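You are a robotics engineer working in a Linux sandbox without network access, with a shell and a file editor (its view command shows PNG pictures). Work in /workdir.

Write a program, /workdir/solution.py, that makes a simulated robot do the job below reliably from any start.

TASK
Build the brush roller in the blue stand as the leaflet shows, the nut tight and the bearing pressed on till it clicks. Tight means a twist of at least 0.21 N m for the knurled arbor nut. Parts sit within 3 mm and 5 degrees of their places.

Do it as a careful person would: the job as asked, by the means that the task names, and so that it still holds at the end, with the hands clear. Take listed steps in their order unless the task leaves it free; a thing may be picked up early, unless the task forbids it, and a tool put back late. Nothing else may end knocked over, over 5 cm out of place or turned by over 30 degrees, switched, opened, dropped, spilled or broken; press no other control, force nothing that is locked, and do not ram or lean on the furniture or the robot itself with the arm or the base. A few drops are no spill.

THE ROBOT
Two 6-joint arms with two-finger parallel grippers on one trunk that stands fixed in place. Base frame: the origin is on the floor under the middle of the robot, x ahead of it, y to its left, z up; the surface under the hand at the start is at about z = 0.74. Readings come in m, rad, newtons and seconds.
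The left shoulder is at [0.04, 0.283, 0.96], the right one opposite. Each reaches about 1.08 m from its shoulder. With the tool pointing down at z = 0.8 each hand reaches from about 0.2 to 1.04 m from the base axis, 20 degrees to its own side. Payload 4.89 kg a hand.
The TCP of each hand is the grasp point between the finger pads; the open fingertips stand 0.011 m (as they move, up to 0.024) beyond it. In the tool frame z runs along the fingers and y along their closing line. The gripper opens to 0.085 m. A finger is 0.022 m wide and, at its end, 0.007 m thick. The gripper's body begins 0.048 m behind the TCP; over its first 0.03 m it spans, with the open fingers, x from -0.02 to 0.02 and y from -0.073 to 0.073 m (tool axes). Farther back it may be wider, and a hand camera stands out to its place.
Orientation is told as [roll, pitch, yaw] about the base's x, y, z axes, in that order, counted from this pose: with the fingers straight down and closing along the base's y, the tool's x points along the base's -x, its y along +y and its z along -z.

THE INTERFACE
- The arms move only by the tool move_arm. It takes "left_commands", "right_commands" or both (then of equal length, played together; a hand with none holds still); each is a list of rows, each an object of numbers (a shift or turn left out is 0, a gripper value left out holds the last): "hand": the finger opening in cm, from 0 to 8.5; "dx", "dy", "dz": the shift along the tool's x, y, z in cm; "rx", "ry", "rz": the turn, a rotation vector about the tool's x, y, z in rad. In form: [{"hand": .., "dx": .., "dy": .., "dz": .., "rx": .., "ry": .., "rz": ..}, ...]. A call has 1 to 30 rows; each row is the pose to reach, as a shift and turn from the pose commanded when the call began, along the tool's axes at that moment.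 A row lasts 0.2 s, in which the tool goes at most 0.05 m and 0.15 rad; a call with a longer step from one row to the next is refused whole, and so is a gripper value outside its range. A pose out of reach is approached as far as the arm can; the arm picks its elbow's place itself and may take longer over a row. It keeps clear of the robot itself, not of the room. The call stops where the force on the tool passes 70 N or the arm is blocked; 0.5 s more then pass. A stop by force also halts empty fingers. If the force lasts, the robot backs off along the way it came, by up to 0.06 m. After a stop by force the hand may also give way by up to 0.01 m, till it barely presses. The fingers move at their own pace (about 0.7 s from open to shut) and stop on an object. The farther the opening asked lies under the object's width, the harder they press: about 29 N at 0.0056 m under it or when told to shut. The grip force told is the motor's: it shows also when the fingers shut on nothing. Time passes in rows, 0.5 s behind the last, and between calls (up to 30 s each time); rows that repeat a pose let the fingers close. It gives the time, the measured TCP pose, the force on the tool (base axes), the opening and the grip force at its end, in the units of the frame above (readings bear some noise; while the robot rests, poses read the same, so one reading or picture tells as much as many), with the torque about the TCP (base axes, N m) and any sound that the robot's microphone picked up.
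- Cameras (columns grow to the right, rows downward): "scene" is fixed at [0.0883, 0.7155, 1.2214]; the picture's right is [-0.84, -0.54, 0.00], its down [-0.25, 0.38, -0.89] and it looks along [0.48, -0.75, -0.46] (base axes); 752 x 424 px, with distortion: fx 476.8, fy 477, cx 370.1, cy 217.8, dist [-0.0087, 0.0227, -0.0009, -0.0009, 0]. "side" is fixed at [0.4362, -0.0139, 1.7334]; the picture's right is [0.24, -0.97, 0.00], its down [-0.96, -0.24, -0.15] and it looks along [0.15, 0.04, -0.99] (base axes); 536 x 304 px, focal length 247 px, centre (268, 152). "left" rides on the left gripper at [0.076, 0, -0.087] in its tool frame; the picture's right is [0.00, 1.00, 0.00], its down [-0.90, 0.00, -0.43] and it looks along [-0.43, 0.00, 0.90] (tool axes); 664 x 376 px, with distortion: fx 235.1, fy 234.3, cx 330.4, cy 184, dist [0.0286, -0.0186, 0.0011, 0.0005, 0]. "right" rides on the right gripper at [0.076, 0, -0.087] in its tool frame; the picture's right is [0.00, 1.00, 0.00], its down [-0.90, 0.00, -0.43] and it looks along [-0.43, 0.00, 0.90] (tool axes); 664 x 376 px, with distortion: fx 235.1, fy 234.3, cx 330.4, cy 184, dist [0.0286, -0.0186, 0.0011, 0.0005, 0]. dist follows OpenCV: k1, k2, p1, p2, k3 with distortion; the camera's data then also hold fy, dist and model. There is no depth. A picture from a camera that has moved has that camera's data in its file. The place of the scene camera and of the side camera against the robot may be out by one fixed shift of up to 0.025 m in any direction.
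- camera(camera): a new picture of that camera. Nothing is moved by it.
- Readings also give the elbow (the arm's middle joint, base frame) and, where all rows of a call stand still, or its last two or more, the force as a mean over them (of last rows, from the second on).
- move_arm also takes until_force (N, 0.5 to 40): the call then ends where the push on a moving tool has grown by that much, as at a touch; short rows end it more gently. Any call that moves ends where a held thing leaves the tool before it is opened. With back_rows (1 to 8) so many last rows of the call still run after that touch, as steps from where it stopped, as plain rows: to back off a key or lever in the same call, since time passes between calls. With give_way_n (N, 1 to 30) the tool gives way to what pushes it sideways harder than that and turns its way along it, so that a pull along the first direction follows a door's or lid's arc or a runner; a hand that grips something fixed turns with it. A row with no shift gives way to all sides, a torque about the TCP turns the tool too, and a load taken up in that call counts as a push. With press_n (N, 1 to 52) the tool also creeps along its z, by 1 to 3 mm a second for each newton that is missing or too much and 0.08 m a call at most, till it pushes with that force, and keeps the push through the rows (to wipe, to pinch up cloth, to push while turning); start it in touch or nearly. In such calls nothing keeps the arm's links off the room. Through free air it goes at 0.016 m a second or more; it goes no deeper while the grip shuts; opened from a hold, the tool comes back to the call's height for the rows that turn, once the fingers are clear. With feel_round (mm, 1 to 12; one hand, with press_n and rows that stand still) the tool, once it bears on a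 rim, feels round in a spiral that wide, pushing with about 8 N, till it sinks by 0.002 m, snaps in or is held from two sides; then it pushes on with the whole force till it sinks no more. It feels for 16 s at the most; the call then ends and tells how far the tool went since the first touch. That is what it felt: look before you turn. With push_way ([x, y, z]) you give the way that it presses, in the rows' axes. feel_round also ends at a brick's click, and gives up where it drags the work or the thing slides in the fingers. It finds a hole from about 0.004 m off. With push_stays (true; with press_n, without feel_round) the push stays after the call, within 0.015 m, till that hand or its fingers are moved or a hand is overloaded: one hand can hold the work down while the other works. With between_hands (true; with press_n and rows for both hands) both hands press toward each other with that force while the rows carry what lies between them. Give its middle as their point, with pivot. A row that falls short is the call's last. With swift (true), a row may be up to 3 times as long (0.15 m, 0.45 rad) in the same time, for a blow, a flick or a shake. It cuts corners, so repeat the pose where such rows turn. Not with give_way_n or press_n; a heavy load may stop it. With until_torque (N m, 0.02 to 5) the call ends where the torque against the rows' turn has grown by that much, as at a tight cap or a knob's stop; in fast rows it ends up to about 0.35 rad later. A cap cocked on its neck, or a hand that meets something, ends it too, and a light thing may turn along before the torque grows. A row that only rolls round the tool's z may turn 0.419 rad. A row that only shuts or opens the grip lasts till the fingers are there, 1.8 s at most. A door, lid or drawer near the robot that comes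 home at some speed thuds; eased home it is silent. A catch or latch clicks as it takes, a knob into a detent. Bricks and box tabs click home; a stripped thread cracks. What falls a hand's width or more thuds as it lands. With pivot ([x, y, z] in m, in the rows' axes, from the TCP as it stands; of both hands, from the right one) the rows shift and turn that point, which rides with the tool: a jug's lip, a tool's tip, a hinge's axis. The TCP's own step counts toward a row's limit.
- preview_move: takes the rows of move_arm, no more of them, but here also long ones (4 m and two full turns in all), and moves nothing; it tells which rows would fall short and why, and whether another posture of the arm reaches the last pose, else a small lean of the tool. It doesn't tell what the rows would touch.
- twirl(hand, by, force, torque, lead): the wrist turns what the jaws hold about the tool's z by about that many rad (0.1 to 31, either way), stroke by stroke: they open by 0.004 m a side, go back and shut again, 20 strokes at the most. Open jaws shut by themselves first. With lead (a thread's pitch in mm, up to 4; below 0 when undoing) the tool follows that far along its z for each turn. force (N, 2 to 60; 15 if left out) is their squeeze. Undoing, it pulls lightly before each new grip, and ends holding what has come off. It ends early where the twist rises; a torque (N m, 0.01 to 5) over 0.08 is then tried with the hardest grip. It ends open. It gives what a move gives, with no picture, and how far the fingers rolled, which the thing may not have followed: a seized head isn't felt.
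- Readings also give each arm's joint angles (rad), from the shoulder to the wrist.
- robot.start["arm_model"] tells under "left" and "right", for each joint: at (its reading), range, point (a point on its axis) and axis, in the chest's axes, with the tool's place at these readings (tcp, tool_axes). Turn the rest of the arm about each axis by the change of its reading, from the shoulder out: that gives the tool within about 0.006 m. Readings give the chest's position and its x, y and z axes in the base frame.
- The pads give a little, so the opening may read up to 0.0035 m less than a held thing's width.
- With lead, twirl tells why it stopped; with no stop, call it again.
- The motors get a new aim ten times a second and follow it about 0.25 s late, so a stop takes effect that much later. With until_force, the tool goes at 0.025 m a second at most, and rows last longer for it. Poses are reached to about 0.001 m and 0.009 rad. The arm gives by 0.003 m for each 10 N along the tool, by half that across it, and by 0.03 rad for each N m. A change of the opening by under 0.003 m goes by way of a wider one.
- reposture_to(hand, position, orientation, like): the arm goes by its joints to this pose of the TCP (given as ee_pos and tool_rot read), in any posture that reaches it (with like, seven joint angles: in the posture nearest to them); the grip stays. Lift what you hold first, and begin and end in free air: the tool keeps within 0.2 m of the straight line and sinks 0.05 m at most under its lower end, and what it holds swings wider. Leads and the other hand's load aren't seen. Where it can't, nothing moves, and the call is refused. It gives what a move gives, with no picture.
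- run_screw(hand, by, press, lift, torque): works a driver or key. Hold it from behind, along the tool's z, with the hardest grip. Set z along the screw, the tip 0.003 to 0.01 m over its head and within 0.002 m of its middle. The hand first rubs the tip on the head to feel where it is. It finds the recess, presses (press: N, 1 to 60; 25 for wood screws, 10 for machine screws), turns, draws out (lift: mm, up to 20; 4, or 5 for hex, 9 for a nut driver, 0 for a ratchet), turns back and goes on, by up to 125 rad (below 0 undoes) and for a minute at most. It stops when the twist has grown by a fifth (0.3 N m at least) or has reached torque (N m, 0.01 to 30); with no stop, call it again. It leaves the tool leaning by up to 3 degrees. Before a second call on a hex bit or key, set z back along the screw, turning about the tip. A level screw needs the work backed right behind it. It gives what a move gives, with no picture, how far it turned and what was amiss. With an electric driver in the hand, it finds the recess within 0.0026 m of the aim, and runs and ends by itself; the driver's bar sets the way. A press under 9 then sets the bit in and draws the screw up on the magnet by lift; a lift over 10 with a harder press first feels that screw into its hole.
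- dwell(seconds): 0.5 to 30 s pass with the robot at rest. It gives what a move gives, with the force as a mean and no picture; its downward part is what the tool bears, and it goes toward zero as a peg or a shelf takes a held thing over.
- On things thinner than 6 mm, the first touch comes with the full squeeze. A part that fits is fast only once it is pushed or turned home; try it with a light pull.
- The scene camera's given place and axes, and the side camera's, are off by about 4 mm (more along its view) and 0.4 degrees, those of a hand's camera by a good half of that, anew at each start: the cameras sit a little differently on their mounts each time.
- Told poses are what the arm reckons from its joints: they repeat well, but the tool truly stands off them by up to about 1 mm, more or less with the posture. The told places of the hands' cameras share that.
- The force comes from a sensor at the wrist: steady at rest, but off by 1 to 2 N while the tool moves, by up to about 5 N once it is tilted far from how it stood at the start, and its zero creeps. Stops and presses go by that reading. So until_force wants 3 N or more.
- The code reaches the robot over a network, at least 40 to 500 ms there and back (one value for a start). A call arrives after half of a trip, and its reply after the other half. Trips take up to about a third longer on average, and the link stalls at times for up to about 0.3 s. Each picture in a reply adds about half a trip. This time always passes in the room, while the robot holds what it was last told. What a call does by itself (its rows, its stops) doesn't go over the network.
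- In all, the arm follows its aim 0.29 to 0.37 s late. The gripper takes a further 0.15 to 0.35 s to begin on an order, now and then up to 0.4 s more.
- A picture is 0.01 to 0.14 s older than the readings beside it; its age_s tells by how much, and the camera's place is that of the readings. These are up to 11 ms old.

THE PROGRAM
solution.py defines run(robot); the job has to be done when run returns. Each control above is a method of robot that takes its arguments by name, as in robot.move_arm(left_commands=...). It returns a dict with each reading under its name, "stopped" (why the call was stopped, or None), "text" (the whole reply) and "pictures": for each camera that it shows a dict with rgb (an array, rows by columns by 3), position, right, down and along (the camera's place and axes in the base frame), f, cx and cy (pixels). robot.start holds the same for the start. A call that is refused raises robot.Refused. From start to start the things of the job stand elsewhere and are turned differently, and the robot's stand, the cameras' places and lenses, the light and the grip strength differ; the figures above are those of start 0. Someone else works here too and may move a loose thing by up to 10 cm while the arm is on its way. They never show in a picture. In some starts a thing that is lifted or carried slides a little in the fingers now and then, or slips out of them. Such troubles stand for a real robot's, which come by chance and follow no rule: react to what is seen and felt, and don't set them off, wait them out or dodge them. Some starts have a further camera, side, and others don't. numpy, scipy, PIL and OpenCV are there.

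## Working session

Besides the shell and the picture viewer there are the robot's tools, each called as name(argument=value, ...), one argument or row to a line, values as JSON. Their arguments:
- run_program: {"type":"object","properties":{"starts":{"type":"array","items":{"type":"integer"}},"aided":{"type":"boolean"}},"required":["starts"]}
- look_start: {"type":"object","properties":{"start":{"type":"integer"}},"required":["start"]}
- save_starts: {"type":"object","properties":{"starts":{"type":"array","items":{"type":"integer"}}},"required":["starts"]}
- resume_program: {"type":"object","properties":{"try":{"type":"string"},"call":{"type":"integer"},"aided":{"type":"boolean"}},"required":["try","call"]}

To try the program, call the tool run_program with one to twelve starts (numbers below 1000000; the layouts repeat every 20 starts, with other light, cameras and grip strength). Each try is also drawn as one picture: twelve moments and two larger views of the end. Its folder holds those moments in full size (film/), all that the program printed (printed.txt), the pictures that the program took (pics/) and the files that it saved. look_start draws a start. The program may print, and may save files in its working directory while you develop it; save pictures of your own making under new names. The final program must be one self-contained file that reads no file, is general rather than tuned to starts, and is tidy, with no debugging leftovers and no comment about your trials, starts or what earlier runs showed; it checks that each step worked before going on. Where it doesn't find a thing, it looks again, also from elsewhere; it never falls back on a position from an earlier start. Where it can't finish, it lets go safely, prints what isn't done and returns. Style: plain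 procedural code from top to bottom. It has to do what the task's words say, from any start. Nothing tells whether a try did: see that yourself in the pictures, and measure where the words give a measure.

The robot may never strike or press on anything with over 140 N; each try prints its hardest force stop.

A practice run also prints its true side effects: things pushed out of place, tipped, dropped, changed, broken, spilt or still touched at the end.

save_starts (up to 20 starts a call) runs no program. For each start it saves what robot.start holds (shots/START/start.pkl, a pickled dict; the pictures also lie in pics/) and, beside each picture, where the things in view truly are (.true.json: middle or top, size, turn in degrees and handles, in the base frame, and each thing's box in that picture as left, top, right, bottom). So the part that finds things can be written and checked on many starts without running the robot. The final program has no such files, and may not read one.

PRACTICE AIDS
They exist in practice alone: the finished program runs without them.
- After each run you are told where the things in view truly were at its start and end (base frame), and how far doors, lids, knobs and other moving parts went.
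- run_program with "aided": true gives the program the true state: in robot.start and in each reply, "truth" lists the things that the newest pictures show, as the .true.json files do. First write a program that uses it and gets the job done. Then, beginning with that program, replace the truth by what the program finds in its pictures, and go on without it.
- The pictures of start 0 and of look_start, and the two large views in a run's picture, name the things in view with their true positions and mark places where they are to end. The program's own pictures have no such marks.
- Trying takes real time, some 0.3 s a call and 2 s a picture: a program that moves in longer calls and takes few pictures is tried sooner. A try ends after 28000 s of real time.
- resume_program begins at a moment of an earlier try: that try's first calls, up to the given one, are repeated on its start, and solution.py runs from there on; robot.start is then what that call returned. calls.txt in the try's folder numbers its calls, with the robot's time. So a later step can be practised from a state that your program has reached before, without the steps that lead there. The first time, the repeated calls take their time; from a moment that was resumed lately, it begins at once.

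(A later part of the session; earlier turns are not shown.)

```bash
cd /workdir && sed -n 460,1000p dev/main.py; cat dev/debug.py dev/mk.sh dev/more.py
```

```text
    else:
        things += [(*stand[:2], 0.009, FOOT + ARBOR), (*stand[:2], BRUSH['radius'], job['stack'])]
    unknown = ~job['bare'] & (np.linalg.norm(MAP - at_height(stand, 0), axis=-1) > 0.09)
    for x, y, radius, _ in things[:len(job['parts'])] + things[-4:]:
        unknown &= np.hypot(MAP[..., 0] - x, MAP[..., 1] - y) > radius + 0.01
    tall = cv2.morphologyEx(unknown.astype(np.uint8), cv2.MORPH_OPEN, np.ones((31, 31), np.uint8))[::4, ::4] > 0
    return np.array(things + [(x, y, 0.0, TRAVEL) for x, y, _ in MAP[::4, ::4][tall]])


def clearance(things, place, yaw, opening):
    """The least sideways gap between the obstacles and the upright hand: fingers, links, body and camera."""
    local = (things[:, :2] - place[:2]) @ (turned(yaw=yaw) @ DOWN)[:2, :2]
    gap = 1.0
    for x_from, x_to, half_width, lowest in ((-0.011, 0.011, opening / 2 + 0.01, -0.024), (-0.014, 0.014, opening / 2 + 0.022, 0.015),
                                             (-0.02, 0.02, 0.073, 0.04), (-0.04, 0.1, 0.045, 0.062)):
        outside = np.abs(local - [(x_from + x_to) / 2, 0]) - [(x_to - x_from) / 2, half_width]
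        gaps = np.linalg.norm(np.maximum(outside, 0), axis=1) + np.minimum(outside.max(1), 0) - things[:, 2]
        gap = min(gap, gaps[things[:, 3] > place[2] + lowest - 0.004].min(initial=1.0))
    return gap


def clear_yaw(job, arm, place, opening, wish=0.0):
    """The yaw near the wish in which the hand gets from where it hovers down to the place with room to spare."""
    things = obstacles(job)
    things = things[np.hypot(*(things[:, :2] - place[:2]).T) < 0.2]
    yaws = yaw_of(arm['frame']) - wrist(arm) + np.linspace(-2.9, 2.9, 59)
    gaps = np.array([min(clearance(things, spot, yaw, opening) for spot in np.linspace(arm['place'], place, 5)) for yaw in yaws])
    best = (np.minimum(gaps, 0.02) - 0.002 * np.abs(yaws - wish)).argmax()
    return yaws[best], gaps[best]


# ---------------------------------------------------------------- looking about

def on_fixture(job, view, place):
    """Whether what shows at this place is of the stand, the holder or the roller."""
    stand, frame = job['stand']
    sight = np.linspace(place, view['eye'], 60)
    behind_roller = (np.hypot(*(sight - stand)[:, :2].T) < 0.03) & (sight[:, 2] < (job['stack'] or 0) + 0.005)
    return (np.abs(frame.T @ (place - stand))[:2] < PLATE[:2]).all() or apart(place, job['holder']) < 0.038 or behind_roller.any()


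def take_in(job, view):
    """Brings the list of loose parts and the map of bare table up to date, and returns the parts in the view."""
    tint, seen = overhead(view, 0.0)
    job['bare'] |= is_wood(tint) & seen
    found = [part for part in find_parts(view) if not on_fixture(job, view, part['place'])]
    job['parts'] = found + [old for old in job['parts'] if all(apart(old['place'], new['place']) > 0.025 for new in found)]
    return found


def survey(job, lookouts):
    views = []
    for x, y, z, tilt in lookouts:
        arm = arm_for(job, (x, y))
        travel(arm, (x, y), z, 0.085, -tilt)
        views.append(dict(look(arm), arm=arm))
    return views


def confirm_arbor(job, place):
    """Looks from straight above whether the arbor stands about here, and returns its place or None."""
    arm = arm_for(job, place)
    travel(arm, place, opening=0.085)
    view = look(arm)
    place, _, sharpness = fit(view, 'arbor', place, LEVEL, (0.016, 0.016, 0), rounds=2)
    return place if sharpness > 2.8 else None


def calibrate(job, arm):
    """Looks at the stand from high and low and from two sides, to learn how this hand's camera sits."""
    park(next(other for other in job['arms'] if other is not arm))
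    stand, frame = job['stand']
    low, views = at_height(stand, TABLE + BLOCK[2] + 0.04), []
    for wish in (0.0, -2.6 * arm['side']):
        travel(arm, stand, opening=0.085) if not views else rise(arm)
        yaw, gap = clear_yaw(job, arm, low, 0.085, wish)
        turn_to(arm, yaw)
        move(arm, at_height(stand, TRAVEL), turned(yaw=yaw) @ DOWN)
        views.append(look(arm))
        if gap > 0.005:
            move(arm, low, step=0.035)
            views.append(look(arm))
    arm['mount'], job['stand'], miss = fit_mount(views, stand, frame)
    if miss > 0.6:
        raise RuntimeError('the stand does not show clearly')
    arm['stand'] = job['stand'][0]


def get_bearings(job):
    """Finds the stand and the arbor, calibrates the cameras and lists the loose parts."""
    views = []
    for lookouts in LOOKOUTS:
        views += survey(job, lookouts)
        job['stand'] = find_stand(views)
        places = [place for place in find_holders(views) if job['stand'] and apart(place, job['stand'][0]) > 0.07]
        job['holder'] = next((place for place in (confirm_arbor(job, place) for place in places) if place is not None), None)
        if job['holder'] is not None:
            break
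    else:
        raise RuntimeError('the stand and the arbor were not found')
    job['bare'] = share_of_views(views, 0.0, is_wood) > 0
    for arm in sorted(job['arms'], key=lambda arm: arm['side'] * job['holder'][1]):
        calibrate(job, arm)
    for view in views:
        take_in(job, remount(view, view['arm']['mount']))


# ---------------------------------------------------------------- the arbor

def in_hand(arm, place, frame):
    """A pose in the tool's axes."""
    tool_place, tool_frame = measured_pose(arm)
    return tool_frame.T @ (place - tool_place), tool_frame.T @ frame


def from_hand(arm, held):
    tool_place, tool_frame = measured_pose(arm)
    return tool_place + tool_frame @ held[0], tool_frame @ held[1]


def bring(arm, held, place, yaw=0.0, **how):
    """Moves the held thing, upright, to the place."""
    frame = turned(yaw=yaw) @ held[1].T
    return move(arm, place - frame @ held[0], frame, **how)


def grip_arbor(job, arm):
    """Grips the arbor in its holder and lifts it out. Returns how it sits in the hand, or None."""
    place = confirm_arbor(job, job['holder'])
    if place is None:
        return None
    move(arm, arm['place'], opening=0.045, hold=0)
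    move(arm, at_height(place, TRAVEL - 0.02))
    move(arm, place + GRIP * UP, step=0.005, until_force=6)
    place, _, sharpness = fit(look(arm), 'arbor', place, LEVEL, (0.005, 0.005, 0))
    if sharpness < 2.8:
        return None
    move(arm, place + GRIP * UP)
    set_fingers(arm, 0.0)
    if not holds(arm, 0.016):
        set_fingers(arm, 0.045)
        return None
    job['holder'] = place
    held = in_hand(arm, place, LEVEL)
    arm['load'] = dict(held=held, home=place, width=0.016)
    move(arm, arm['place'] + 0.07 * UP, step=0.012)
    return held


def sink_arbor(arm, held, socket):
    """Sets the foot on the socket and turns it under a light push till the square drops in."""
    rim = TABLE + BLOCK[2]
    bring(arm, held, at_height(socket, rim + 0.005), step=0.02)
    bring(arm, held, at_height(socket, rim - 0.008), step=0.002, until_force=4)
    for yaw in np.arange(0, -1.8, -0.065):
        foot = from_hand(arm, held)[0]
        if foot[2] < rim - 0.005 or not holds(arm, 0.016):
            break
        bring(arm, held, at_height(socket, foot[2]), yaw, hold=3, press_n=6)
    if from_hand(arm, held)[0][2] < rim - 0.005:
        move(arm, arm['place'], hold=14, press_n=8)
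    return from_hand(arm, held)[0][2] < FOOT + 0.012


def arbor_top(arm, view):
    """Where the top of the arbor is in the stand, as this view has it."""
    place, _, sharpness = fit(view, 'tip', at_height(arm['stand'], FOOT), LEVEL, (0.003, 0.003, 0), step=0.0005)
    return place + ARBOR * UP, sharpness


def set_arbor(job):
    arm = arm_for(job, job['holder'])
    for _ in range(4):
        held = grip_arbor(job, arm)
        for _ in range(3):
            if held is None or not holds(arm, 0.016):
                break
            move(arm, at_height(arm['place'], TABLE + BLOCK[2] + 0.025 + held[0][2]), step=0.012)
            move(arm, at_height(arm['stand'] + [0.06, 0, 0], arm['place'][2]), DOWN, step=0.025, hold=2)
            if not holds(arm, 0.016):
                break
            view = look(arm)
            socket = fit(view, 'stand', arm['stand'], job['stand'][1], (0.002, 0.002, 0))[0]
            held = in_hand(arm, *fit(view, 'arbor', *from_hand(arm, held), (0.004, 0.001, 0.005), (0, 0.03, 0))[:2])
            arm['load']['held'] = held
            if sink_arbor(arm, held, socket):
                set_fingers(arm, 0.05)
                arm['load'], job['stack'] = None, FOOT + COLLAR
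                travel(arm, arm['stand'])
                view = look(arm)
                place, _, sharpness = fit(view, 'arbor', at_height(arm['stand'], FOOT), LEVEL, (0, 0, 0.035))
                if sharpness > 2.5 and abs(place[2] - FOOT) < 0.004:
                    return
                raise RuntimeError('the arbor does not sit right in the stand')
        put_back(arm)
    raise RuntimeError('the arbor did not go into the stand')


# ---------------------------------------------------------------- the rings

def grip_part(job, arm, part):
    """Goes down on a part, looking again on the way, and lifts it. Returns whether it is in the hand."""
    kind, place = part['kind'], part['place']
    width = 2 * PARTS[kind]['radius']
    opening, grip_height = width + 0.014, TABLE + 0.002 + finger_reach(width)
    yaw, gap = clear_yaw(job, arm, at_height(place, grip_height), opening)
    if gap < -0.004 or apart(within_reach(arm, at_height(place, grip_height)), place) > 0.012:
        return False
    turn_to(arm, yaw)
    frame = turned(yaw=yaw) @ DOWN
    for z, how in ((grip_height + 0.045, dict(step=0.035)), (grip_height, dict(step=0.005, until_force=7))):
        stopped = move(arm, at_height(place, z), frame, opening, **how)
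        view, before = look(arm), place
        place, _, sharpness = fit(view, kind, place, LEVEL, (0.009, 0.009, 0))
        if stopped or apart(place, before) > 0.005 or unlikeness(view, kind, place, sharpness) > 9:
            return False
    if apart(place, arm['place']) > 0.001:
        move(arm, at_height(place, grip_height), frame)
    set_fingers(arm, 0.0)
    if not holds(arm, width):
        set_fingers(arm, opening)
        return False
    held_place, _ = in_hand(arm, place, LEVEL)
    arm['load'] = dict(held=(held_place * [1, 0, 1], DOWN), home=place, width=width)
    rise(arm)
    return True


def fetch(job, kind):
    """Finds a loose part of this kind and returns the arm that has lifted it."""
    rounds = iter(LOOKOUTS)
    for _ in range(12):
        known = [part for part in job['parts'] if part['kind'] == kind]
        if not known:
            for view in survey(job, next(rounds, ())):
                take_in(job, view)
            continue
        part = min(known, key=lambda part: part['miss'] + 10 * apart(part['place'], job['stand'][0]))
        arm = arm_for(job, part['place'])
        travel(arm, part['place'] + [0.015, 0, 0], opening=0.085)
        job['parts'] = [other for other in job['parts'] if other is not part]
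        here = [new for new in take_in(job, look(arm)) if new['kind'] == kind and apart(new['place'], part['place']) < 0.02]
        if here:
            job['parts'] = [other for other in job['parts'] if other is not here[0]]
            move(arm, within_reach(arm, at_height(here[0]['place'], TRAVEL)), hold=0)
            if grip_part(job, arm, here[0]):
                return arm
            job['parts'].append(here[0])
    raise RuntimeError(f'the {kind} could not be picked up')


def put_back(arm):
    """Sets what the hand still holds down where it came from, and opens."""
    load, arm['load'] = arm['load'], None
    if load and holds(arm, load['width']):
        travel(arm, load['home'])
        bring(arm, load['held'], load['home'] + 0.04 * UP, step=0.03)
        bring(arm, load['held'], load['home'], step=0.004, until_force=5)
    set_fingers(arm, min(load['width'] + 0.014, 0.085) if load else 0.085)
    rise(arm)


def line_up(arm, kind):
    """Measures the held ring and the arbor's top in one picture and brings the ring just over it. Returns the top."""
    travel(arm, arm['stand'] + [0.045, 0, 0], TRAVEL + 0.005)
    if not holds(arm, arm['load']['width']):
        return None
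    view = look(arm)
    top, _ = arbor_top(arm, view)
    place, frame = from_hand(arm, arm['load']['held'])
    steady, _, sharpness = fit(view, kind, place, frame, (0.001, 0.001, 0), step=0.0005)
    loose, tilted, best = fit(view, kind, place, frame, (0.008, 0.001, 0.008), (0, 0.36, 0))
    slid = best > 1.06 * sharpness or np.linalg.norm(steady - place) > 0.0012
    arm['load']['held'] = in_hand(arm, *((loose, tilted) if slid else (steady, frame)))
    bring(arm, arm['load']['held'], top + (PARTS[kind]['height'] + 0.005) * UP, step=0.02)
    return top


def lower_onto(arm, kind, top, seat):
    """Lowers the ring down the arbor to its seat, or as far as the palm allows. Returns whether it got there."""
    held, height = arm['load']['held'], PARTS[kind]['height']
    goal = max(seat + height - 0.001, top[2] - PALM - held[0][2])
    for _ in range(3):
        bring(arm, held, at_height(top, goal), step=0.002, until_force=4)
        if not holds(arm, arm['load']['width']):
            return False
        if from_hand(arm, held)[0][2] < goal + 0.0035:
            return True
        move(arm, arm['place'], hold=3, press_n=8, feel_round=4)
        top = from_hand(arm, held)[0]
    return False


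def ring_seat(arm, kind):
    """Backs off and looks at what height the topmost ring of this kind sits on the arbor; None if there is none."""
    travel(arm, arm['stand'] - [0.03, 0, 0], opening=0.085)
    view, height = look(arm), PARTS[kind]['height']
    middle = at_height(arm['stand'], FOOT + (COLLAR + ARBOR) / 2)
    place, _, sharpness = fit(view, kind, middle, LEVEL, (0, 0, (ARBOR - COLLAR) / 2))
    return place[2] - height


def put_on_ring(job, kind):
    for _ in range(5):
        arm = fetch(job, kind)
        for _ in range(3):
            top = line_up(arm, kind)
            if top is None:
                break
            if lower_onto(arm, kind, top, job['stack']):
                set_fingers(arm, arm['load']['width'] + 0.012)
                arm['load'] = None
                ring_seat(arm, kind)
                job['stack'] += PARTS[kind]['height']
                return
        put_back(arm)
    raise RuntimeError(f'the {kind} did not go on')


# ---------------------------------------------------------------- the nut and the bearing

def twist(arm):
    """The torque about the upright, as a mean of three readings."""
    readings = [reading(arm, 'ft_torque')[2]]
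    for _ in range(2):
        arm['reply'] = arm['robot'].dwell(seconds=0.5)
        readings.append(reading(arm, 'ft_torque')[2])
    return np.mean(readings)


def regrip_nut(arm, top, z, wrist_goal):
    """Lets go of the nut, turns the wrist back, centres the hand on the arbor and grips again."""
    set_fingers(arm, 0.045)
    roll(arm, wrist(arm) - wrist_goal)
    move(arm, at_height(top, z), turned(yaw=yaw_of(arm['frame'])) @ DOWN, hold=0)
    idle = reading(arm, 'ft_torque')[2]
    set_fingers(arm, 0.0)
    if not holds(arm, 2 * PARTS['nut']['radius']):
        raise RuntimeError('the nut is not where it should be on the arbor')
    return idle


def screw_nut(job, arm, top):
    """Runs the nut down stroke by stroke, then tightens it in small steps. Returns the highest twist."""
    above_seat = 0.0025 + finger_reach(2 * PARTS['nut']['radius'])
    z, lowest = FOOT + THREAD + above_seat, job['stack'] + above_seat
    idle = []
    for _ in range(14):
        idle.append(regrip_nut(arm, top, z, 2.4))
        sink = min(LEAD * 4.8 / (2 * np.pi), z - lowest)
        z -= sink
        if roll(arm, 4.8, sink, until_torque=0.1):
            break
    highest = 0.0
    for _ in range(3):
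        idle.append(regrip_nut(arm, top, lowest, 1.0))
        for _ in range(16):
            roll(arm, 0.06, hold=2)
            if reading(arm, 'ft_torque')[2] - np.mean(idle) > TIGHT:
                highest = max(highest, twist(arm) - np.mean(idle))
            if highest > 1.55 * TIGHT:
                return highest
    return highest


def put_on_nut(job):
    for _ in range(5):
        arm = fetch(job, 'nut')
        for _ in range(3):
            top = line_up(arm, 'nut')
            if top is None:
                break
            if lower_onto(arm, 'nut', top, FOOT + THREAD):
                arm['load'] = None
                highest = screw_nut(job, arm, top)
                set_fingers(arm, 0.048)
                ring_seat(arm, 'nut')
                if highest < 1.15 * TIGHT:
                    raise RuntimeError('the nut did not get tight')
                job['stack'] += PARTS['nut']['height']
                return
        put_back(arm)
    raise RuntimeError('the nut did not go on')


def clicked(arm):
    return any(line.startswith('heard') and ('snap' in line or 'click' in line) for line in arm['reply']['text'].split('\n'))


def put_on_bearing(job):
    for _ in range(5):
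        arm = fetch(job, 'bearing')
        for _ in range(3):
            top = line_up(arm, 'bearing')
            if top is None:
                break
            seat = FOOT + SHOULDER + PARTS['bearing']['height']
            bring(arm, arm['load']['held'], at_height(top, seat - 0.003), step=0.002, until_force=6)
            if clicked(arm):
                set_fingers(arm, 0.046)
                arm['load'] = None
                ring_seat(arm, 'bearing')
                return
        put_back(arm)
    raise RuntimeError('the bearing did not click on')


def run(robot):
    arms = [dict(robot=robot, name=name, side=side, reply=robot.start, mount=np.zeros(6), load=None, parked=False)
            for name, side in (('left', 1), ('right', -1))]
    for arm in arms:
        arm['place'], arm['frame'] = measured_pose(arm)
    job = dict(arms=arms, parts=[], stack=None)
    to_do = ['arbor', *ORDER]
    try:
        get_bearings(job)
        while to_do:
            if to_do[0] == 'arbor':
                set_arbor(job)
            elif to_do[0] == 'nut':
                put_on_nut(job)
            elif to_do[0] == 'bearing':
                put_on_bearing(job)
            else:
                put_on_ring(job, to_do[0])
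            to_do.pop(0)
        print('The brush roller is built.')
    except (RuntimeError, robot.Refused) as trouble:
        print(f'Stopped: {trouble}. Not done: {", ".join(to_do)}.')
    for arm in arms:
        if not arm['parked']:
            put_back(arm)
            park(arm)


# ================= DEBUG WRAPPER =================
import functools as _ft, time as _time, pickle as _pk
np.set_printoptions(precision=1, suppress=True, linewidth=220)
_log = open('log.txt', 'w', buffering=1)
_D = dict(depth=0, t=0, pic=0, truth=None, quiet=0)
def _p(*a): print('%6.1f' % _D['t'], '  ' * _D['depth'], *a, file=_log)
def _f(x):
    if isinstance(x, np.ndarray):
        if x.shape == (3, 3): return 'R' + str(np.degrees(Rotation.from_matrix(x).as_euler('xyz')))
        return str(x * 1000) if x.size < 10 else '<arr>'
    if isinstance(x, dict): return x.get('name') or (x['kind'] + _f(x['place']) + '%.1f' % x['miss'] if 'kind' in x else '.')
    if isinstance(x, (list, tuple)): return '(' + ' '.join(_f(y) for y in x) + ')'
    if isinstance(x, (float, np.floating)): return '%.4g' % x
    return str(x)
def _wrap(name, enter=True, quiet=False):
    if name not in globals(): return
    fn = globals()[name]
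    @_ft.wraps(fn)
    def w(*a, **k):
        if _D['quiet']: return fn(*a, **k)
        if enter: _p(name, _f([x for x in a if not isinstance(x, dict) or 'name' in x or 'kind' in x]))
        _D['depth'] += 1; _D['quiet'] += quiet
        try: r = fn(*a, **k)
        finally: _D['depth'] -= 1; _D['quiet'] -= quiet
        if not enter: _p(name, _f([x for x in a if not isinstance(x, dict)][:2]), '->', _f(r))
        elif r is not None: _p(name, '->', _f(r))
        return r
    globals()[name] = w
for _n in 'get_bearings calibrate confirm_arbor set_arbor grip_arbor sink_arbor fetch grip_part put_back line_up lower_onto ring_seat put_on_ring put_on_nut put_on_bearing screw_nut survey'.split() + MORE: _wrap(_n)
for _n in 'fit fit_mount find_stand find_holders take_in clear_yaw unlikeness twist'.split() + MOREQ: _wrap(_n, False, True)
class _Spy:
    def __init__(s, robot): s.r = robot; s.start = robot.start; s.Refused = robot.Refused; s.n = 0
    def __getattr__(s, name):
        def call(**k):
            s.n += 1
            r = getattr(s.r, name)(**k)
            if name == 'camera':
                _p('#%d PIC' % s.n, k['camera'])
                T = r.get('truth')
                if T:
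                    old = _D['truth'] or []
                    for t in T:
                        key = (t['name'], tuple(t['centre']), t['tilt'])
                        if key not in old and t['name'] != 'leaflet': _p('     TRUTH', t['name'], t['centre'], 'yaw', t['yaw'], 'tilt', t['tilt'], t['foot_top_z']); old.append(key)
                    _D['truth'] = old
            elif 'time' in r:
                _D['t'] = r['time']
                h = 'left' if 'left_commands' in k else 'right' if 'right_commands' in k else k.get('hand', _D.get('h', 'left')); _D['h'] = h
                extra = [l for l in r['text'].split('\n') if l.strip() and not l.startswith(('left', 'right', 'chest', 'time', 'truth'))]
                _p('#%d' % s.n, name[:5], h[0], np.array(r[h + '_ee_pos']) * 1000, np.degrees(r[h + '_tool_rot']), 'F', np.array(r[h + '_contact_force']), 'Tz', r[h + '_ft_torque'][2], 'w %.1f' % (r[h + '_gripper_width'] * 1000), r[h + '_gripper_force'], {a: b for a, b in k.items() if 'commands' not in a} or '', ' | '.join(e[:230] for e in extra))
            return r
        return call
_run = run
def run(robot):
    _run(_Spy(robot))
    print('sim time', _D['t'])
#!/bin/bash
cd /workdir
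if [ "$1" = clean ]; then cp dev/main.py solution.py; else (cat dev/main.py; echo "MORE=open"; ) >/dev/null; (cat dev/main.py; echo; cat dev/more.py; cat dev/debug.py) > solution.py; fi
python3 -m py_compile solution.py && rm -rf __pycache__ && wc -l solution.py
MORE = []; MOREQ = []
```

```bash
cd /workdir && ls runs && cat dev/mont.py dev/show.py dev/data.py && ls runs/013_start6/pics | grep png | tr '\n' ' ' && grep -n "unlikeness\|ring_seat\|PIC" runs/013_start6/log.txt | head -150
```

```text
002_start1
003_start6
004_start6
005_start6
006_start6
007_start6
008_start6
009_start6
010_start6
012_start13
012_start22
012_start32
012_start39
012_start7
012_start9
013_start6
013_start7
import sys,cv2,numpy as np
# usage: mont.py out scale cols flip files...
out,sc,cols,flip=sys.argv[1],float(sys.argv[2]),int(sys.argv[3]),int(sys.argv[4])
ims=[]
for n in sys.argv[5:]:
    im=cv2.imread(n)
    if flip: im=im[::-1,::-1]
    im=cv2.resize(im,None,fx=sc,fy=sc,interpolation=cv2.INTER_CUBIC if sc>=1 else cv2.INTER_AREA)
    cv2.putText(im,'/'.join(n.split('/')[-2:]),(4,16),0,0.5,(0,255,255),1)
    ims.append(im)
h=max(i.shape[0] for i in ims); w=max(i.shape[1] for i in ims)
ims=[cv2.copyMakeBorder(i,0,h-i.shape[0],0,w-i.shape[1],0) for i in ims]
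while len(ims)%cols: ims.append(np.zeros_like(ims[0]))
cv2.imwrite(out,np.vstack([np.hstack(ims[i:i+cols]) for i in range(0,len(ims),cols)]))
import cv2,numpy as np
def overlay(project,view,rgb,pts,half=60,scale=5,centre=None,text=''):
    u=project(view,pts); c=np.round(u.reshape(-1,2).mean(0) if centre is None else centre).astype(int)
    hx,hy=(half,half) if np.isscalar(half) else half
    im=cv2.copyMakeBorder(rgb,300,300,300,300,0)[c[1]+300-hy:c[1]+300+hy,c[0]+300-hx:c[0]+300+hx]
    im=cv2.resize(im,None,fx=scale,fy=scale,interpolation=cv2.INTER_CUBIC)[:,:,::-1].copy()
    for l in (u-(c-[hx,hy])+.5)*scale-.5:
        for q in l[::2]: cv2.circle(im,tuple(np.round(q).astype(int)),0 if scale<4 else 1,(0,255,0),-1)
    cv2.putText(im,text,(3,12),0,.4,(0,255,255),1)
    return im
def sheet(ims,cols,out='/tmp/m.png'):
    ims=list(ims)
    while len(ims)%cols: ims.append(np.zeros_like(ims[0]))
    cv2.imwrite(out,np.vstack([np.hstack(ims[i:i+cols]) for i in range(0,len(ims),cols)]))
import pickle,json,glob,numpy as np
KIND={'arbor flange':'flange','steel wheel brush':'steel brush','spacer ring':'spacer','brass wheel brush':'brass brush','nylon wheel brush':'nylon brush','knurled arbor nut':'nut','ball bearing':'bearing','arbor':'arbor'}
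def things(s):
    T=json.load(open(f'/workdir/shots/{s%20}/pics/000_scene.true.json'))['things']
    return [(KIND[t['name']],np.r_[t['centre'][:2],t['foot_top_z'][1]]) for t in T if t['name'] in KIND]
def high_views():
    for s in range(40):
        st=pickle.load(open(f'/workdir/shots/{s}/start.pkl','rb'))
        for h in ('left','right'): yield f'{s}{h}',st['pictures'][h],things(s)
    for s in (7,9,13,22,32,39):
        for n in sorted(glob.glob(f'/workdir/runs/012_start{s}/*.pkl')):
            if 'sv_' in n or n.endswith(('_0.pkl','_3.pkl')) and 'part' not in n:
                yield n[18:-4],pickle.load(open(n,'rb'))['pic'],things(s)
000_left.png 000_right.png 000_scene.png 000_side.png 003_right.png 006_right.png 010_left.png 012_left.png 015_left.png 020_right.png 022_right.png 027_right.png 030_right.png 037_left.png 040_left.png 045_left.png 047_left.png 052_left.png 058_left.png 065_left.png 081_left.png 085_right.png 088_right.png 091_right.png 096_right.png 105_right.png 107_right.png 111_right.png 113_right.png 118_right.png 127_right.png 130_left.png 135_left.png 137_left.png 143_left.png 151_left.png 153_left.png 157_left.png 159_left.png 163_left.png 172_left.png 174_left.png 177_left.png 179_left.png 184_left.png 192_left.png 195_right.png 199_right.png 201_right.png 205_right.png 213_right.png 216_left.png 220_left.png 222_left.png 226_left.png 233_left.png 236_right.png 239_right.png 242_right.png 246_right.png 416_right.png 418_right.png 421_right.png 424_right.png 427_right.png 430_right.png 433_right.png 436_right.png 439_right.png 443_right.png 446_right.png 449_right.png 452_right.png 455_right.png 458_right.png 461_right.png 464_right.png 467_right.png 471_right.png 474_right.png 477_right.png 480_right.png 483_right.png 486_right.png 489_right.png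 5:   4.4      #3 PIC right
17:   7.2      #5 PIC right
21:  12.5      #8 PIC left
23:  15.2      #10 PIC left
29:  19.3      #12 PIC left
37:  27.7      #16 PIC right
39:  30.2      #18 PIC right
44:  36.3      #22 PIC right
46:  38.9      #24 PIC right
55:  51.9      #30 PIC left
57:  54.5      #32 PIC left
62:  60.6      #36 PIC left
64:  63.1      #38 PIC left
76:  73.8        #42 PIC left
82:  81.5      #46 PIC left
90:  91.5    #52 PIC left
107: 113.4    #64 PIC left
114: 119.9      #67 PIC right
120: 124.9        #70 PIC right
122: 124.9        unlikeness (flange [502.4 -23.3 750.7]) -> 2.718
124: 128.5        #72 PIC right
126: 128.5        unlikeness (flange [502.2 -23.4 750.7]) -> 5.161
133: 135.9      #76 PIC right
145: 149.7    ring_seat (right flange)
148: 153.2      #83 PIC right
151: 153.2    ring_seat -> 0.8907
155: 156.8      #85 PIC right
161: 161.8        #88 PIC right
163: 161.8        unlikeness (steel brush [ 442.  -321.8  761. ]) -> 0.9892
165: 165.4        #90 PIC right
167: 165.4        unlikeness (steel brush [ 441.4 -321.8  761. ]) -> 0.8559
174: 174.4      #94 PIC right
186: 188.3    ring_seat (right steel brush)
189: 191.8      #101 PIC right
193: 191.8    ring_seat -> 0.9144
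198: 198.9      #104 PIC left
205: 205.2        #108 PIC left
207: 205.2        unlikeness (spacer [695.2 178.6 750.7]) -> 0.3031
209: 208.8        #110 PIC left
211: 208.8        unlikeness (spacer [695.  178.7 750.7]) -> 0.4956
219: 216.1      #115 PIC left
231: 230.3    ring_seat (left spacer)
234: 233.2      #122 PIC left
237: 233.2    ring_seat -> 0.8277
241: 235.7      #124 PIC left
247: 241.2        #127 PIC left
249: 241.2        unlikeness (brass brush [753.1  95.8 761. ]) -> 1.149
251: 244.7        #129 PIC left
253: 244.7        unlikeness (brass brush [753.6  95.8 761. ]) -> 0.7322
260: 251.8      #133 PIC left
272: 265.7    ring_seat (left brass brush)
275: 269.2      #140 PIC left
278: 269.2    ring_seat -> 0.8386
282: 272.2      #142 PIC left
288: 277.2        #145 PIC left
291: 277.2        unlikeness (spacer [742.9 301.7 750.7]) -> 0.2391
293: 281.1        #147 PIC left
295: 281.1        unlikeness (spacer [743.1 301.4 750.7]) -> 0.4287
302: 288.3      #151 PIC left
314: 302.6    ring_seat (left spacer)
317: 306.2      #158 PIC left
320: 306.2    ring_seat -> 0.8603
325: 312.7      #161 PIC right
331: 317.9        #164 PIC right
333: 317.9        unlikeness (nylon brush [ 508.6 -148.4  761. ]) -> 0.5044
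335: 321.3        #166 PIC right
337: 321.3        unlikeness (nylon brush [ 508.8 -148.2  761. ]) -> 0.576
344: 329.3      #170 PIC right
356: 343.2    ring_seat (right nylon brush)
359: 346.7      #177 PIC right
362: 346.7    ring_seat -> 0.8701
367: 352.9      #180 PIC left
373: 358.1        #183 PIC left
375: 358.1        unlikeness (flange [568.  398.  750.7]) -> 0.6899
377: 361.6        #185 PIC left
379: 361.6        unlikeness (flange [568.2 398.1 750.7]) -> 1.397
386: 369.3      #189 PIC left
397: 380.2    ring_seat (left flange)
400: 383.5      #195 PIC left
403: 383.5    ring_seat -> 0.8942
408: 389.9      #198 PIC right
414: 395.0        #201 PIC right
416: 395.0        unlikeness (nut [ 808.9 -314.6  754. ]) -> 0.3248
418: 398.4        #203 PIC right
420: 398.4        unlikeness (nut [ 808.9 -314.6  754. ]) -> 0.8908
427: 406.0      #207 PIC right
621: 670.5    ring_seat (right nut)
625: 675.4      #367 PIC right
631: 675.4    ring_seat -> 0.9032
635: 678.2      #369 PIC right
641: 683.1        #372 PIC right
643: 683.1        unlikeness (bearing [689.9 -93.1 750. ]) -> 13.16
647: 686.8      #375 PIC right
653: 691.9        #378 PIC right
655: 691.9        unlikeness (bearing [690.  -93.3 750. ]) -> 12.7
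659: 696.3      #381 PIC right
665: 701.4        #384 PIC right
667: 701.4        unlikeness (bearing [690.  -93.2 750. ]) -> 12.51
671: 705.7      #387 PIC right
677: 710.5        #390 PIC right
679: 710.5        unlikeness (bearing [690.  -93.2 750. ]) -> 12.67
683: 714.3      #393 PIC right
689: 719.2        #396 PIC right
691: 719.2        unlikeness (bearing [690.  -93.3 750. ]) -> 12.44
695: 723.5      #399 PIC right
701: 728.2        #402 PIC right
703: 728.2        unlikeness (bearing [690.  -93.2 750. ]) -> 12.8
707: 732.0      #405 PIC right
713: 736.7        #408 PIC right
715: 736.7        unlikeness (bearing [690.  -93.1 750. ]) -> 12.87
719: 741.0      #411 PIC right
725: 745.9        #414 PIC right
727: 745.9        unlikeness (bearing [689.8 -93.2 750. ]) -> 12.48
731: 749.5      #417 PIC right
737: 754.4        #420 PIC right
739: 754.4        unlikeness (bearing [689.9 -93.3 750. ]) -> 12.51
743: 758.2      #423 PIC right
749: 763.2        #426 PIC right
751: 763.2        unlikeness (bearing [690.  -93.4 750. ]) -> 12.58
755: 767.0      #429 PIC right
761: 771.8        #432 PIC right
763: 771.8        unlikeness (bearing [690.  -92.9 750. ]) -> 12.33
767: 775.5      #435 PIC right
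773: 780.2        #438 PIC right
775: 780.2        unlikeness (bearing [690. -93. 750.]) -> 12.24
```

View /workdir/start0/pics/000_scene.png

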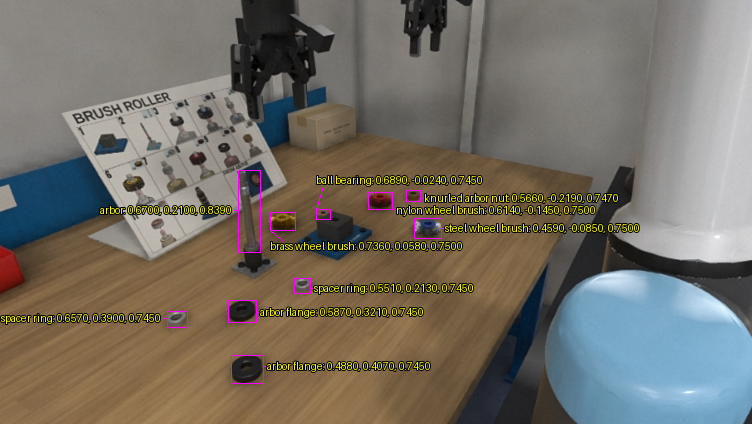

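```bash
cd /workdir && cat runs/013_start6/pics/418_right.json | head -50; head -20 runs/013_start6/calls.txt; sed -n 420,632p runs/013_start6/log.txt | cut -c1-170 | awk 'NR<75 || NR>195'
```

```text
{"position": [0.6294, -0.0936, 1.072], "right": [0.004, 1.0, 0.0039], "down": [0.9028, -0.0054, 0.4299], "along": [0.4299, 0.0018, -0.9028], "f": 235.1, "cx": 330.4, "cy": 184.0, "fy": 234.3, "dist": [0.0286, -0.0186, 0.0011, 0.0005, 0], "model": "radial", "age_s": 0.098}1 2.3 s move_arm
2 4.4 s move_arm
3 4.7 s camera
4 7.2 s move_arm
5 7.5 s camera
6 10.6 s move_arm
7 12.5 s move_arm
8 12.7 s camera
9 15.2 s move_arm
10 15.5 s camera
11 19.3 s move_arm
12 19.6 s camera
13 22.6 s move_arm
14 26.3 s move_arm
15 27.7 s move_arm
16 27.9 s camera
17 30.2 s move_arm
18 30.5 s camera
19 32.6 s move_arm
20 35.0 s move_arm
 398.4        unlikeness (nut [ 808.9 -314.6  754. ]) -> 0.8908
 400.6        #204 move_ r [ 808.9 -314.6  765.2] [-0.3  0.  -2. ] F [-0.3  0.5  0. ] Tz 0.0 w 32.8 32.9  
 402.9        #205 move_ r [ 808.7 -315.   984.3] [-0.3  0.1 -2. ] F [-0.4 -0.3 -1.6] Tz -0.01 w 32.8 32.5  
 402.9      grip_part -> True
 402.9    fetch -> right
 402.9    line_up (right nut)
 406.0      #206 move_ r [646.  100.3 991.1] [ 0.3  0.2 -0.3] F [ 0.1 -0.6 -1.3] Tz 0.0 w 32.8 32.9  
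 406.0      #207 PIC right
 406.0           TRUTH knurled arbor nut [0.646, 0.101, 0.973] yaw -92.0 tilt 1 [0.966, 0.98]
 406.0      fit (tip [599.8 100.2 758. ]) -> ([599.6 100.4 758. ] R[0. 0. 0.] 5.184)
 406.0      fit (nut [645.9 100.4 979.9]) -> ([646.3 100.9 979.9] R[ 0.3  0.2 -0.3] 5)
 406.0      fit (nut [645.9 100.4 979.9]) -> ([647.4 100.7 978.2] R[ 0.3 -2.1 -0.3] 5.105)
 408.6      #208 move_ r [600.5  99.5 970.9] [ 0.  -0.1  0.1] F [ 0.  -0.2 -1.3] Tz 0.0 w 32.8 32.7  
 408.6    line_up -> [599.6 100.4 940. ]
 408.6    lower_onto (right nut [599.6 100.4 940. ] 0.916)
 413.0      #209 move_ r [600.3  99.9 941.3] [-0.1 -0.1  0.1] F [-0.8 -0.3 -0.3] Tz 0.0 w 32.8 33.0 {'until_force': 4} stopped in row 17 (right hand): the force on the to
 413.0    lower_onto -> True
 413.0    screw_nut (right [599.6 100.4 940. ])
 414.7      #210 move_ r [600.3  99.8 941.3] [ 0.  -0.1  0.1] F [-0.3 -0.2 -0.1] Tz 0.0 w 45.2 0.0  
 417.2      #211 move_ r [600.3  99.7 941.3] [  0.2  -0.2 171.1] F [-0.5 -0.7 -0.1] Tz 0.0 w 45.2 0.1  
 418.4      #212 move_ r [599.5 100.4 942.2] [  0.2  -0.2 171. ] F [-0.5 -0.7  0. ] Tz 0.0 w 45.2 0.1  
 420.3      #213 move_ r [599.5 100.2 942.1] [  0.   0. 171.] F [-0.5 -0.8 -0.2] Tz 0.0 w 32.8 31.9  
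 424.1      #214 move_ r [599.8 100.1 940.6] [  -0.1    0.1 -103.9] F [-0.5 -0.3  0.1] Tz 0.05 w 32.8 33.3 {'until_torque': 0.1} 
 425.8      #215 move_ r [599.8 100.1 940.6] [  -0.1    0.1 -103.9] F [-0.3 -0.2 -0.2] Tz 0.01 w 44.8 0.0  
 429.3      #216 move_ r [599.5 100.5 940.6] [  0.2   0.  171.3] F [-0.4 -0.8 -0.2] Tz 0.01 w 44.8 0.1  
 430.4      #217 move_ r [599.5 100.5 940.7] [  0.2   0.  171.1] F [-0.2 -0.3 -0.2] Tz 0.0 w 44.8 0.0  
 432.2      #218 move_ r [599.5 100.4 940.7] [  0.2   0.  171.1] F [-0.3 -0.8 -0.3] Tz -0.01 w 32.8 32.8  
 436.3      #219 move_ r [599.7 100.2 939.3] [   0.1    0.1 -103.9] F [-0.6 -1.  -0.3] Tz 0.04 w 32.8 32.9 {'until_torque': 0.1} 
 438.0      #220 move_ r [599.7 100.2 939.3] [   0.1    0.1 -103.9] F [-0.4 -0.7  0. ] Tz 0.0 w 45.2 0.1  
 441.5      #221 move_ r [599.6 100.5 938.9] [  0.   -0.2 171.4] F [-0.3 -0.4  0.3] Tz 0.0 w 45.2 0.0  
 442.6      #222 move_ r [599.7 100.5 938.9] [  0.   -0.2 171.3] F [-0.3 -0.4 -0.1] Tz 0.0 w 45.2 0.0  
 444.6      #223 move_ r [599.6 100.4 938.9] [  0.   -0.2 171.3] F [-0.4 -0.9  0.1] Tz 0.0 w 32.8 33.1  
 447.9      #224 move_ r [600.  100.2 937.3] [  -0.1   -0.1 -103.8] F [-0.3 -0.6 -0.1] Tz 0.06 w 32.8 33.2 {'until_torque': 0.1} 
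 449.6      #225 move_ r [600.  100.2 937.3] [  -0.1   -0.1 -103.9] F [-0.1 -0.5  0.2] Tz 0.0 w 45.2 0.1  
 452.9      #226 move_ r [599.9 100.8 937.3] [ -0.1  -0.1 171.4] F [-0.5 -0.7 -0.3] Tz 0.01 w 45.2 0.0  
 454.1      #227 move_ r [600.  100.8 937.5] [ -0.2   0.  171.2] F [ 0.  -0.3 -0.1] Tz 0.0 w 45.2 0.0  
 455.8      #228 move_ r [598.8 100.3 937.2] [ -0.2   0.  171.3] F [-0.6 -0.5 -0.1] Tz -0.01 w 32.8 33.3  
 460.7      #229 move_ r [599.5  99.9 935.8] [   0.     0.  -103.9] F [-0.2 -0.6 -0.3] Tz 0.05 w 32.8 33.0 {'until_torque': 0.1} 
 462.5      #230 move_ r [599.4 100.2 935.8] [   0.     0.  -103.9] F [-0.7  0.  -0.2] Tz 0.0 w 44.8 0.0  
 466.0      #231 move_ r [599.4 100.3 935.9] [  0.    0.  171.2] F [-0.4 -0.3  0. ] Tz 0.0 w 44.8 0.1  
 467.2      #232 move_ r [599.3 100.3 936. ] [ -0.1   0.  171.1] F [-0.2  0.   0. ] Tz 0.0 w 44.8 0.1  
 468.9      #233 move_ r [599.3 100.2 936. ] [ -0.1   0.  171.4] F [-0.2 -0.7  0.2] Tz -0.01 w 32.0 33.2  
 473.0      #234 move_ r [599.1 100.3 934.8] [   0.2    0.  -103.7] F [ 0.3 -2.   0.2] Tz 0.04 w 32.0 32.4 {'until_torque': 0.1} 
 474.9      #235 move_ r [599.2 100.1 934.8] [   0.2    0.  -103.8] F [-0.4 -0.2 -0.6] Tz 0.02 w 45.2 0.1  
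 478.2      #236 move_ r [599.8 100.7 934.9] [ -0.1   0.1 171.2] F [-0.4 -0.4 -0.2] Tz -0.01 w 45.2 0.0  
 479.4      #237 move_ r [599.8 100.7 934.7] [ -0.1   0.1 171.1] F [-0.4 -0.5 -0.2] Tz 0.01 w 45.2 0.2  
 481.7      #238 move_ r [599.9 100.4 934. ] [ -0.1   0.1 171.1] F [-0.1 -1.   0.1] Tz 0.01 w 32.4 33.2  
 485.0      #239 move_ r [599.8 100.1 932.5] [  -0.2    0.1 -103.8] F [-0.1 -0.8 -0.1] Tz 0.03 w 32.0 32.8 {'until_torque': 0.1} 
 486.7      #240 move_ r [599.8 100.1 932.5] [  -0.2    0.1 -103.8] F [-0.5 -0.1 -0.2] Tz -0.01 w 45.2 0.0  
 490.1      #241 move_ r [599.9 100.8 932.8] [  0.1   0.  171. ] F [-0.3 -0.2 -0.2] Tz 0.0 w 45.2 0.1  
 491.2      #242 move_ r [599.8 100.8 932.9] [  0.1   0.  170.9] F [-0.1  0.1 -0.5] Tz 0.01 w 45.2 0.0  
 492.9      #243 move_ r [599.9 100.5 933. ] [  0.1   0.  171.1] F [ 0.1 -1.  -0.8] Tz 0.02 w 32.8 32.6  
 496.6      #244 move_ r [600.1 100.2 931.4] [   0.    -0.2 -103.8] F [-0.1 -1.  -0.5] Tz 0.03 w 32.8 32.6 {'until_torque': 0.1} 
 498.4      #245 move_ r [600.1 100.1 931.4] [   0.    -0.2 -103.8] F [-0.4  0.  -0.2] Tz 0.01 w 44.8 0.1  
 501.8      #246 move_ r [599.1 100.4 931.2] [  0.   -0.1 171.3] F [ 0.1 -0.5 -0.5] Tz 0.0 w 44.8 0.1  
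 502.9      #247 move_ r [599.1 100.3 931.2] [ -0.1   0.  171.2] F [ 0.  -0.5 -0.5] Tz 0.01 w 44.8 0.1  
 504.8      #248 move_ r [599.1 100.2 931.2] [ -0.1   0.  171.2] F [-0.3 -0.5 -0.2] Tz 0.01 w 32.8 32.7  
 508.5      #249 move_ r [599.6 100.3 929.9] [  0.    0.  -69.6] F [ 1.5  0.6 -0.1] Tz -0.16 w 32.4 32.6 {'until_torque': 0.1} stopped in row 12 (right hand): the torque 
 510.2      #250 move_ r [599.6 100.2 929.9] [  0.    0.  -68.5] F [-0.4  0.3 -0.2] Tz 0.0 w 45.5 0.0  
 512.5      #251 move_ r [599.7 100.2 930.1] [ 0.2 -0.1 90.9] F [-0.2 -0.2 -0.6] Tz 0.0 w 45.5 0.0  
 513.6      #252 move_ r [599.6 100.2 930.1] [ 0.2 -0.1 90.8] F [-0.1  0.  -0.5] Tz -0.01 w 45.5 0.1  
 515.3      #253 move_ r [599.7 100.3 930.2] [ 0.   0.2 90.8] F [ 0.8 -0.6 -0.3] Tz -0.02 w 32.8 33.0  
 516.9      #254 move_ r [599.7 100.2 930.2] [ 0.1  0.2 87.8] F [-0.1 -0.6 -0.4] Tz 0.06 w 32.8 32.7  
 518.4      #255 move_ r [599.7 100.2 930.2] [ 0.   0.1 84.4] F [1.3 0.7 0.1] Tz 0.08 w 32.8 32.6  
 519.9      #256 move_ r [599.9 100.2 930.2] [ 0.   0.2 80.9] F [ 1.1  0.1 -0.2] Tz 0.1 w 32.8 33.1  
 521.4      #257 move_ r [600.  100.3 930.2] [ 0.1  0.2 77.7] F [ 0.4  0.2 -0.4] Tz 0.12 w 32.8 32.7  
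 522.9      #258 move_ r [600.1 100.3 930.2] [ 0.1  0.2 74.3] F [-0.1 -0.5  0.2] Tz 0.13 w 32.8 32.8  
 524.4      #259 move_ r [599.9  99.9 930.2] [ 0.1  0.2 70.6] F [ 0.1 -1.1  0.2] Tz 0.14 w 32.8 33.1  
 526.0      #260 move_ r [599.8 100.6 930.2] [-0.1  0.1 67.1] F [ 2.9  0.8 -0.2] Tz 0.08 w 32.8 32.9  
 527.5      #261 move_ r [599.8 100.4 930.2] [-0.2  0.  63.6] F [ 0.9 -0.4 -0.3] Tz 0.08 w 32.4 33.0  
 529.1      #262 move_ r [600.  100.4 930.2] [-0.2  0.  60.5] F [ 0.3 -0.5  0. ] Tz 0.13 w 32.0 33.1  
 530.6      #263 move_ r [600.  100.1 930.2] [-0.2  0.  56.9] F [ 0.  -0.7  0.1] Tz 0.19 w 32.0 32.8  
 532.1      #264 move_ r [600.  100.1 930.2] [-0.2  0.  53.6] F [ 0.4 -0.4 -0.4] Tz 0.21 w 32.0 32.7  
 533.6      #265 move_ r [600.  100.1 930.2] [-0.1  0.  50.3] F [ 0.1 -0.2  0.2] Tz 0.25 w 32.0 33.1  
 666.3      #360 move_ r [599.8  99.9 929.7] [ 0.  -0.1 47.1] F [ 0.2 -0.2 -0.5] Tz 0.43 w 32.0 32.3  
 667.5        #361 dwell r [599.9  99.9 929.7] [ 0.  -0.1 46.9] F [ 0.4 -0.1 -0.4] Tz 0.3 w 32.0 32.1 {'seconds': 0.5} 
 668.8        #362 dwell r [599.9  99.9 929.7] [ 0.  -0.1 46.8] F [ 0.5 -0.1 -0.3] Tz 0.27 w 32.0 31.8 {'seconds': 0.5} 
 668.8      twist () -> 0.3333
 668.8    screw_nut -> 0.3279
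 670.5    #363 move_ r [599.8  99.9 929.7] [ 0.  -0.1 46.3] F [ 0.4 -0.2 -0.2] Tz 0.0 w 48.4 0.1  
 670.5    ring_seat (right nut)
 671.8      #364 move_ r [599.9  99.9 985.2] [ 0.  -0.1 46.3] F [-0.1 -0.3 -0.8] Tz -0.01 w 48.4 0.1  
 673.5      #365 move_ r [600.   99.9 985.1] [ 0.  -0.1 -0.3] F [-0.4 -0.3 -0.4] Tz -0.02 w 48.4 0.1  
 675.4      #366 move_ r [569.2 100.3 985.5] [ 0.  -0.1 -0.3] F [ 0.2 -0.1 -0.1] Tz 0.01 w 85.1 0.1  
 675.4      #367 PIC right
 675.4           TRUTH steel wheel brush [0.6, 0.1, 0.819] yaw 88.0 tilt 0 [0.809, 0.83]
 675.4           TRUTH nylon wheel brush [0.6, 0.1, 0.882] yaw 179.0 tilt 0 [0.872, 0.893]
 675.4           TRUTH arbor flange [0.6, 0.1, 0.898] yaw 50.0 tilt 0 [0.893, 0.904]
 675.4           TRUTH knurled arbor nut [0.6, 0.1, 0.911] yaw -146.0 tilt 0 [0.904, 0.918]
 675.4      fit (nut [599.8 100.2 869. ]) -> ([599.8 100.2 917.2] R[0. 0. 0.] 4.686)
 675.4    ring_seat -> 0.9032
 675.4  put_on_bearing ()
```

```bash
cd /workdir/runs/013_start6/pics && python3 ../../../dev/mont.py /tmp/m.png 1 3 0 105_right.png 127_right.png 151_left.png 172_left.png 192_left.png 213_right.png 233_left.png 416_right.png 421_right.png
```

```text
(no output)
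```

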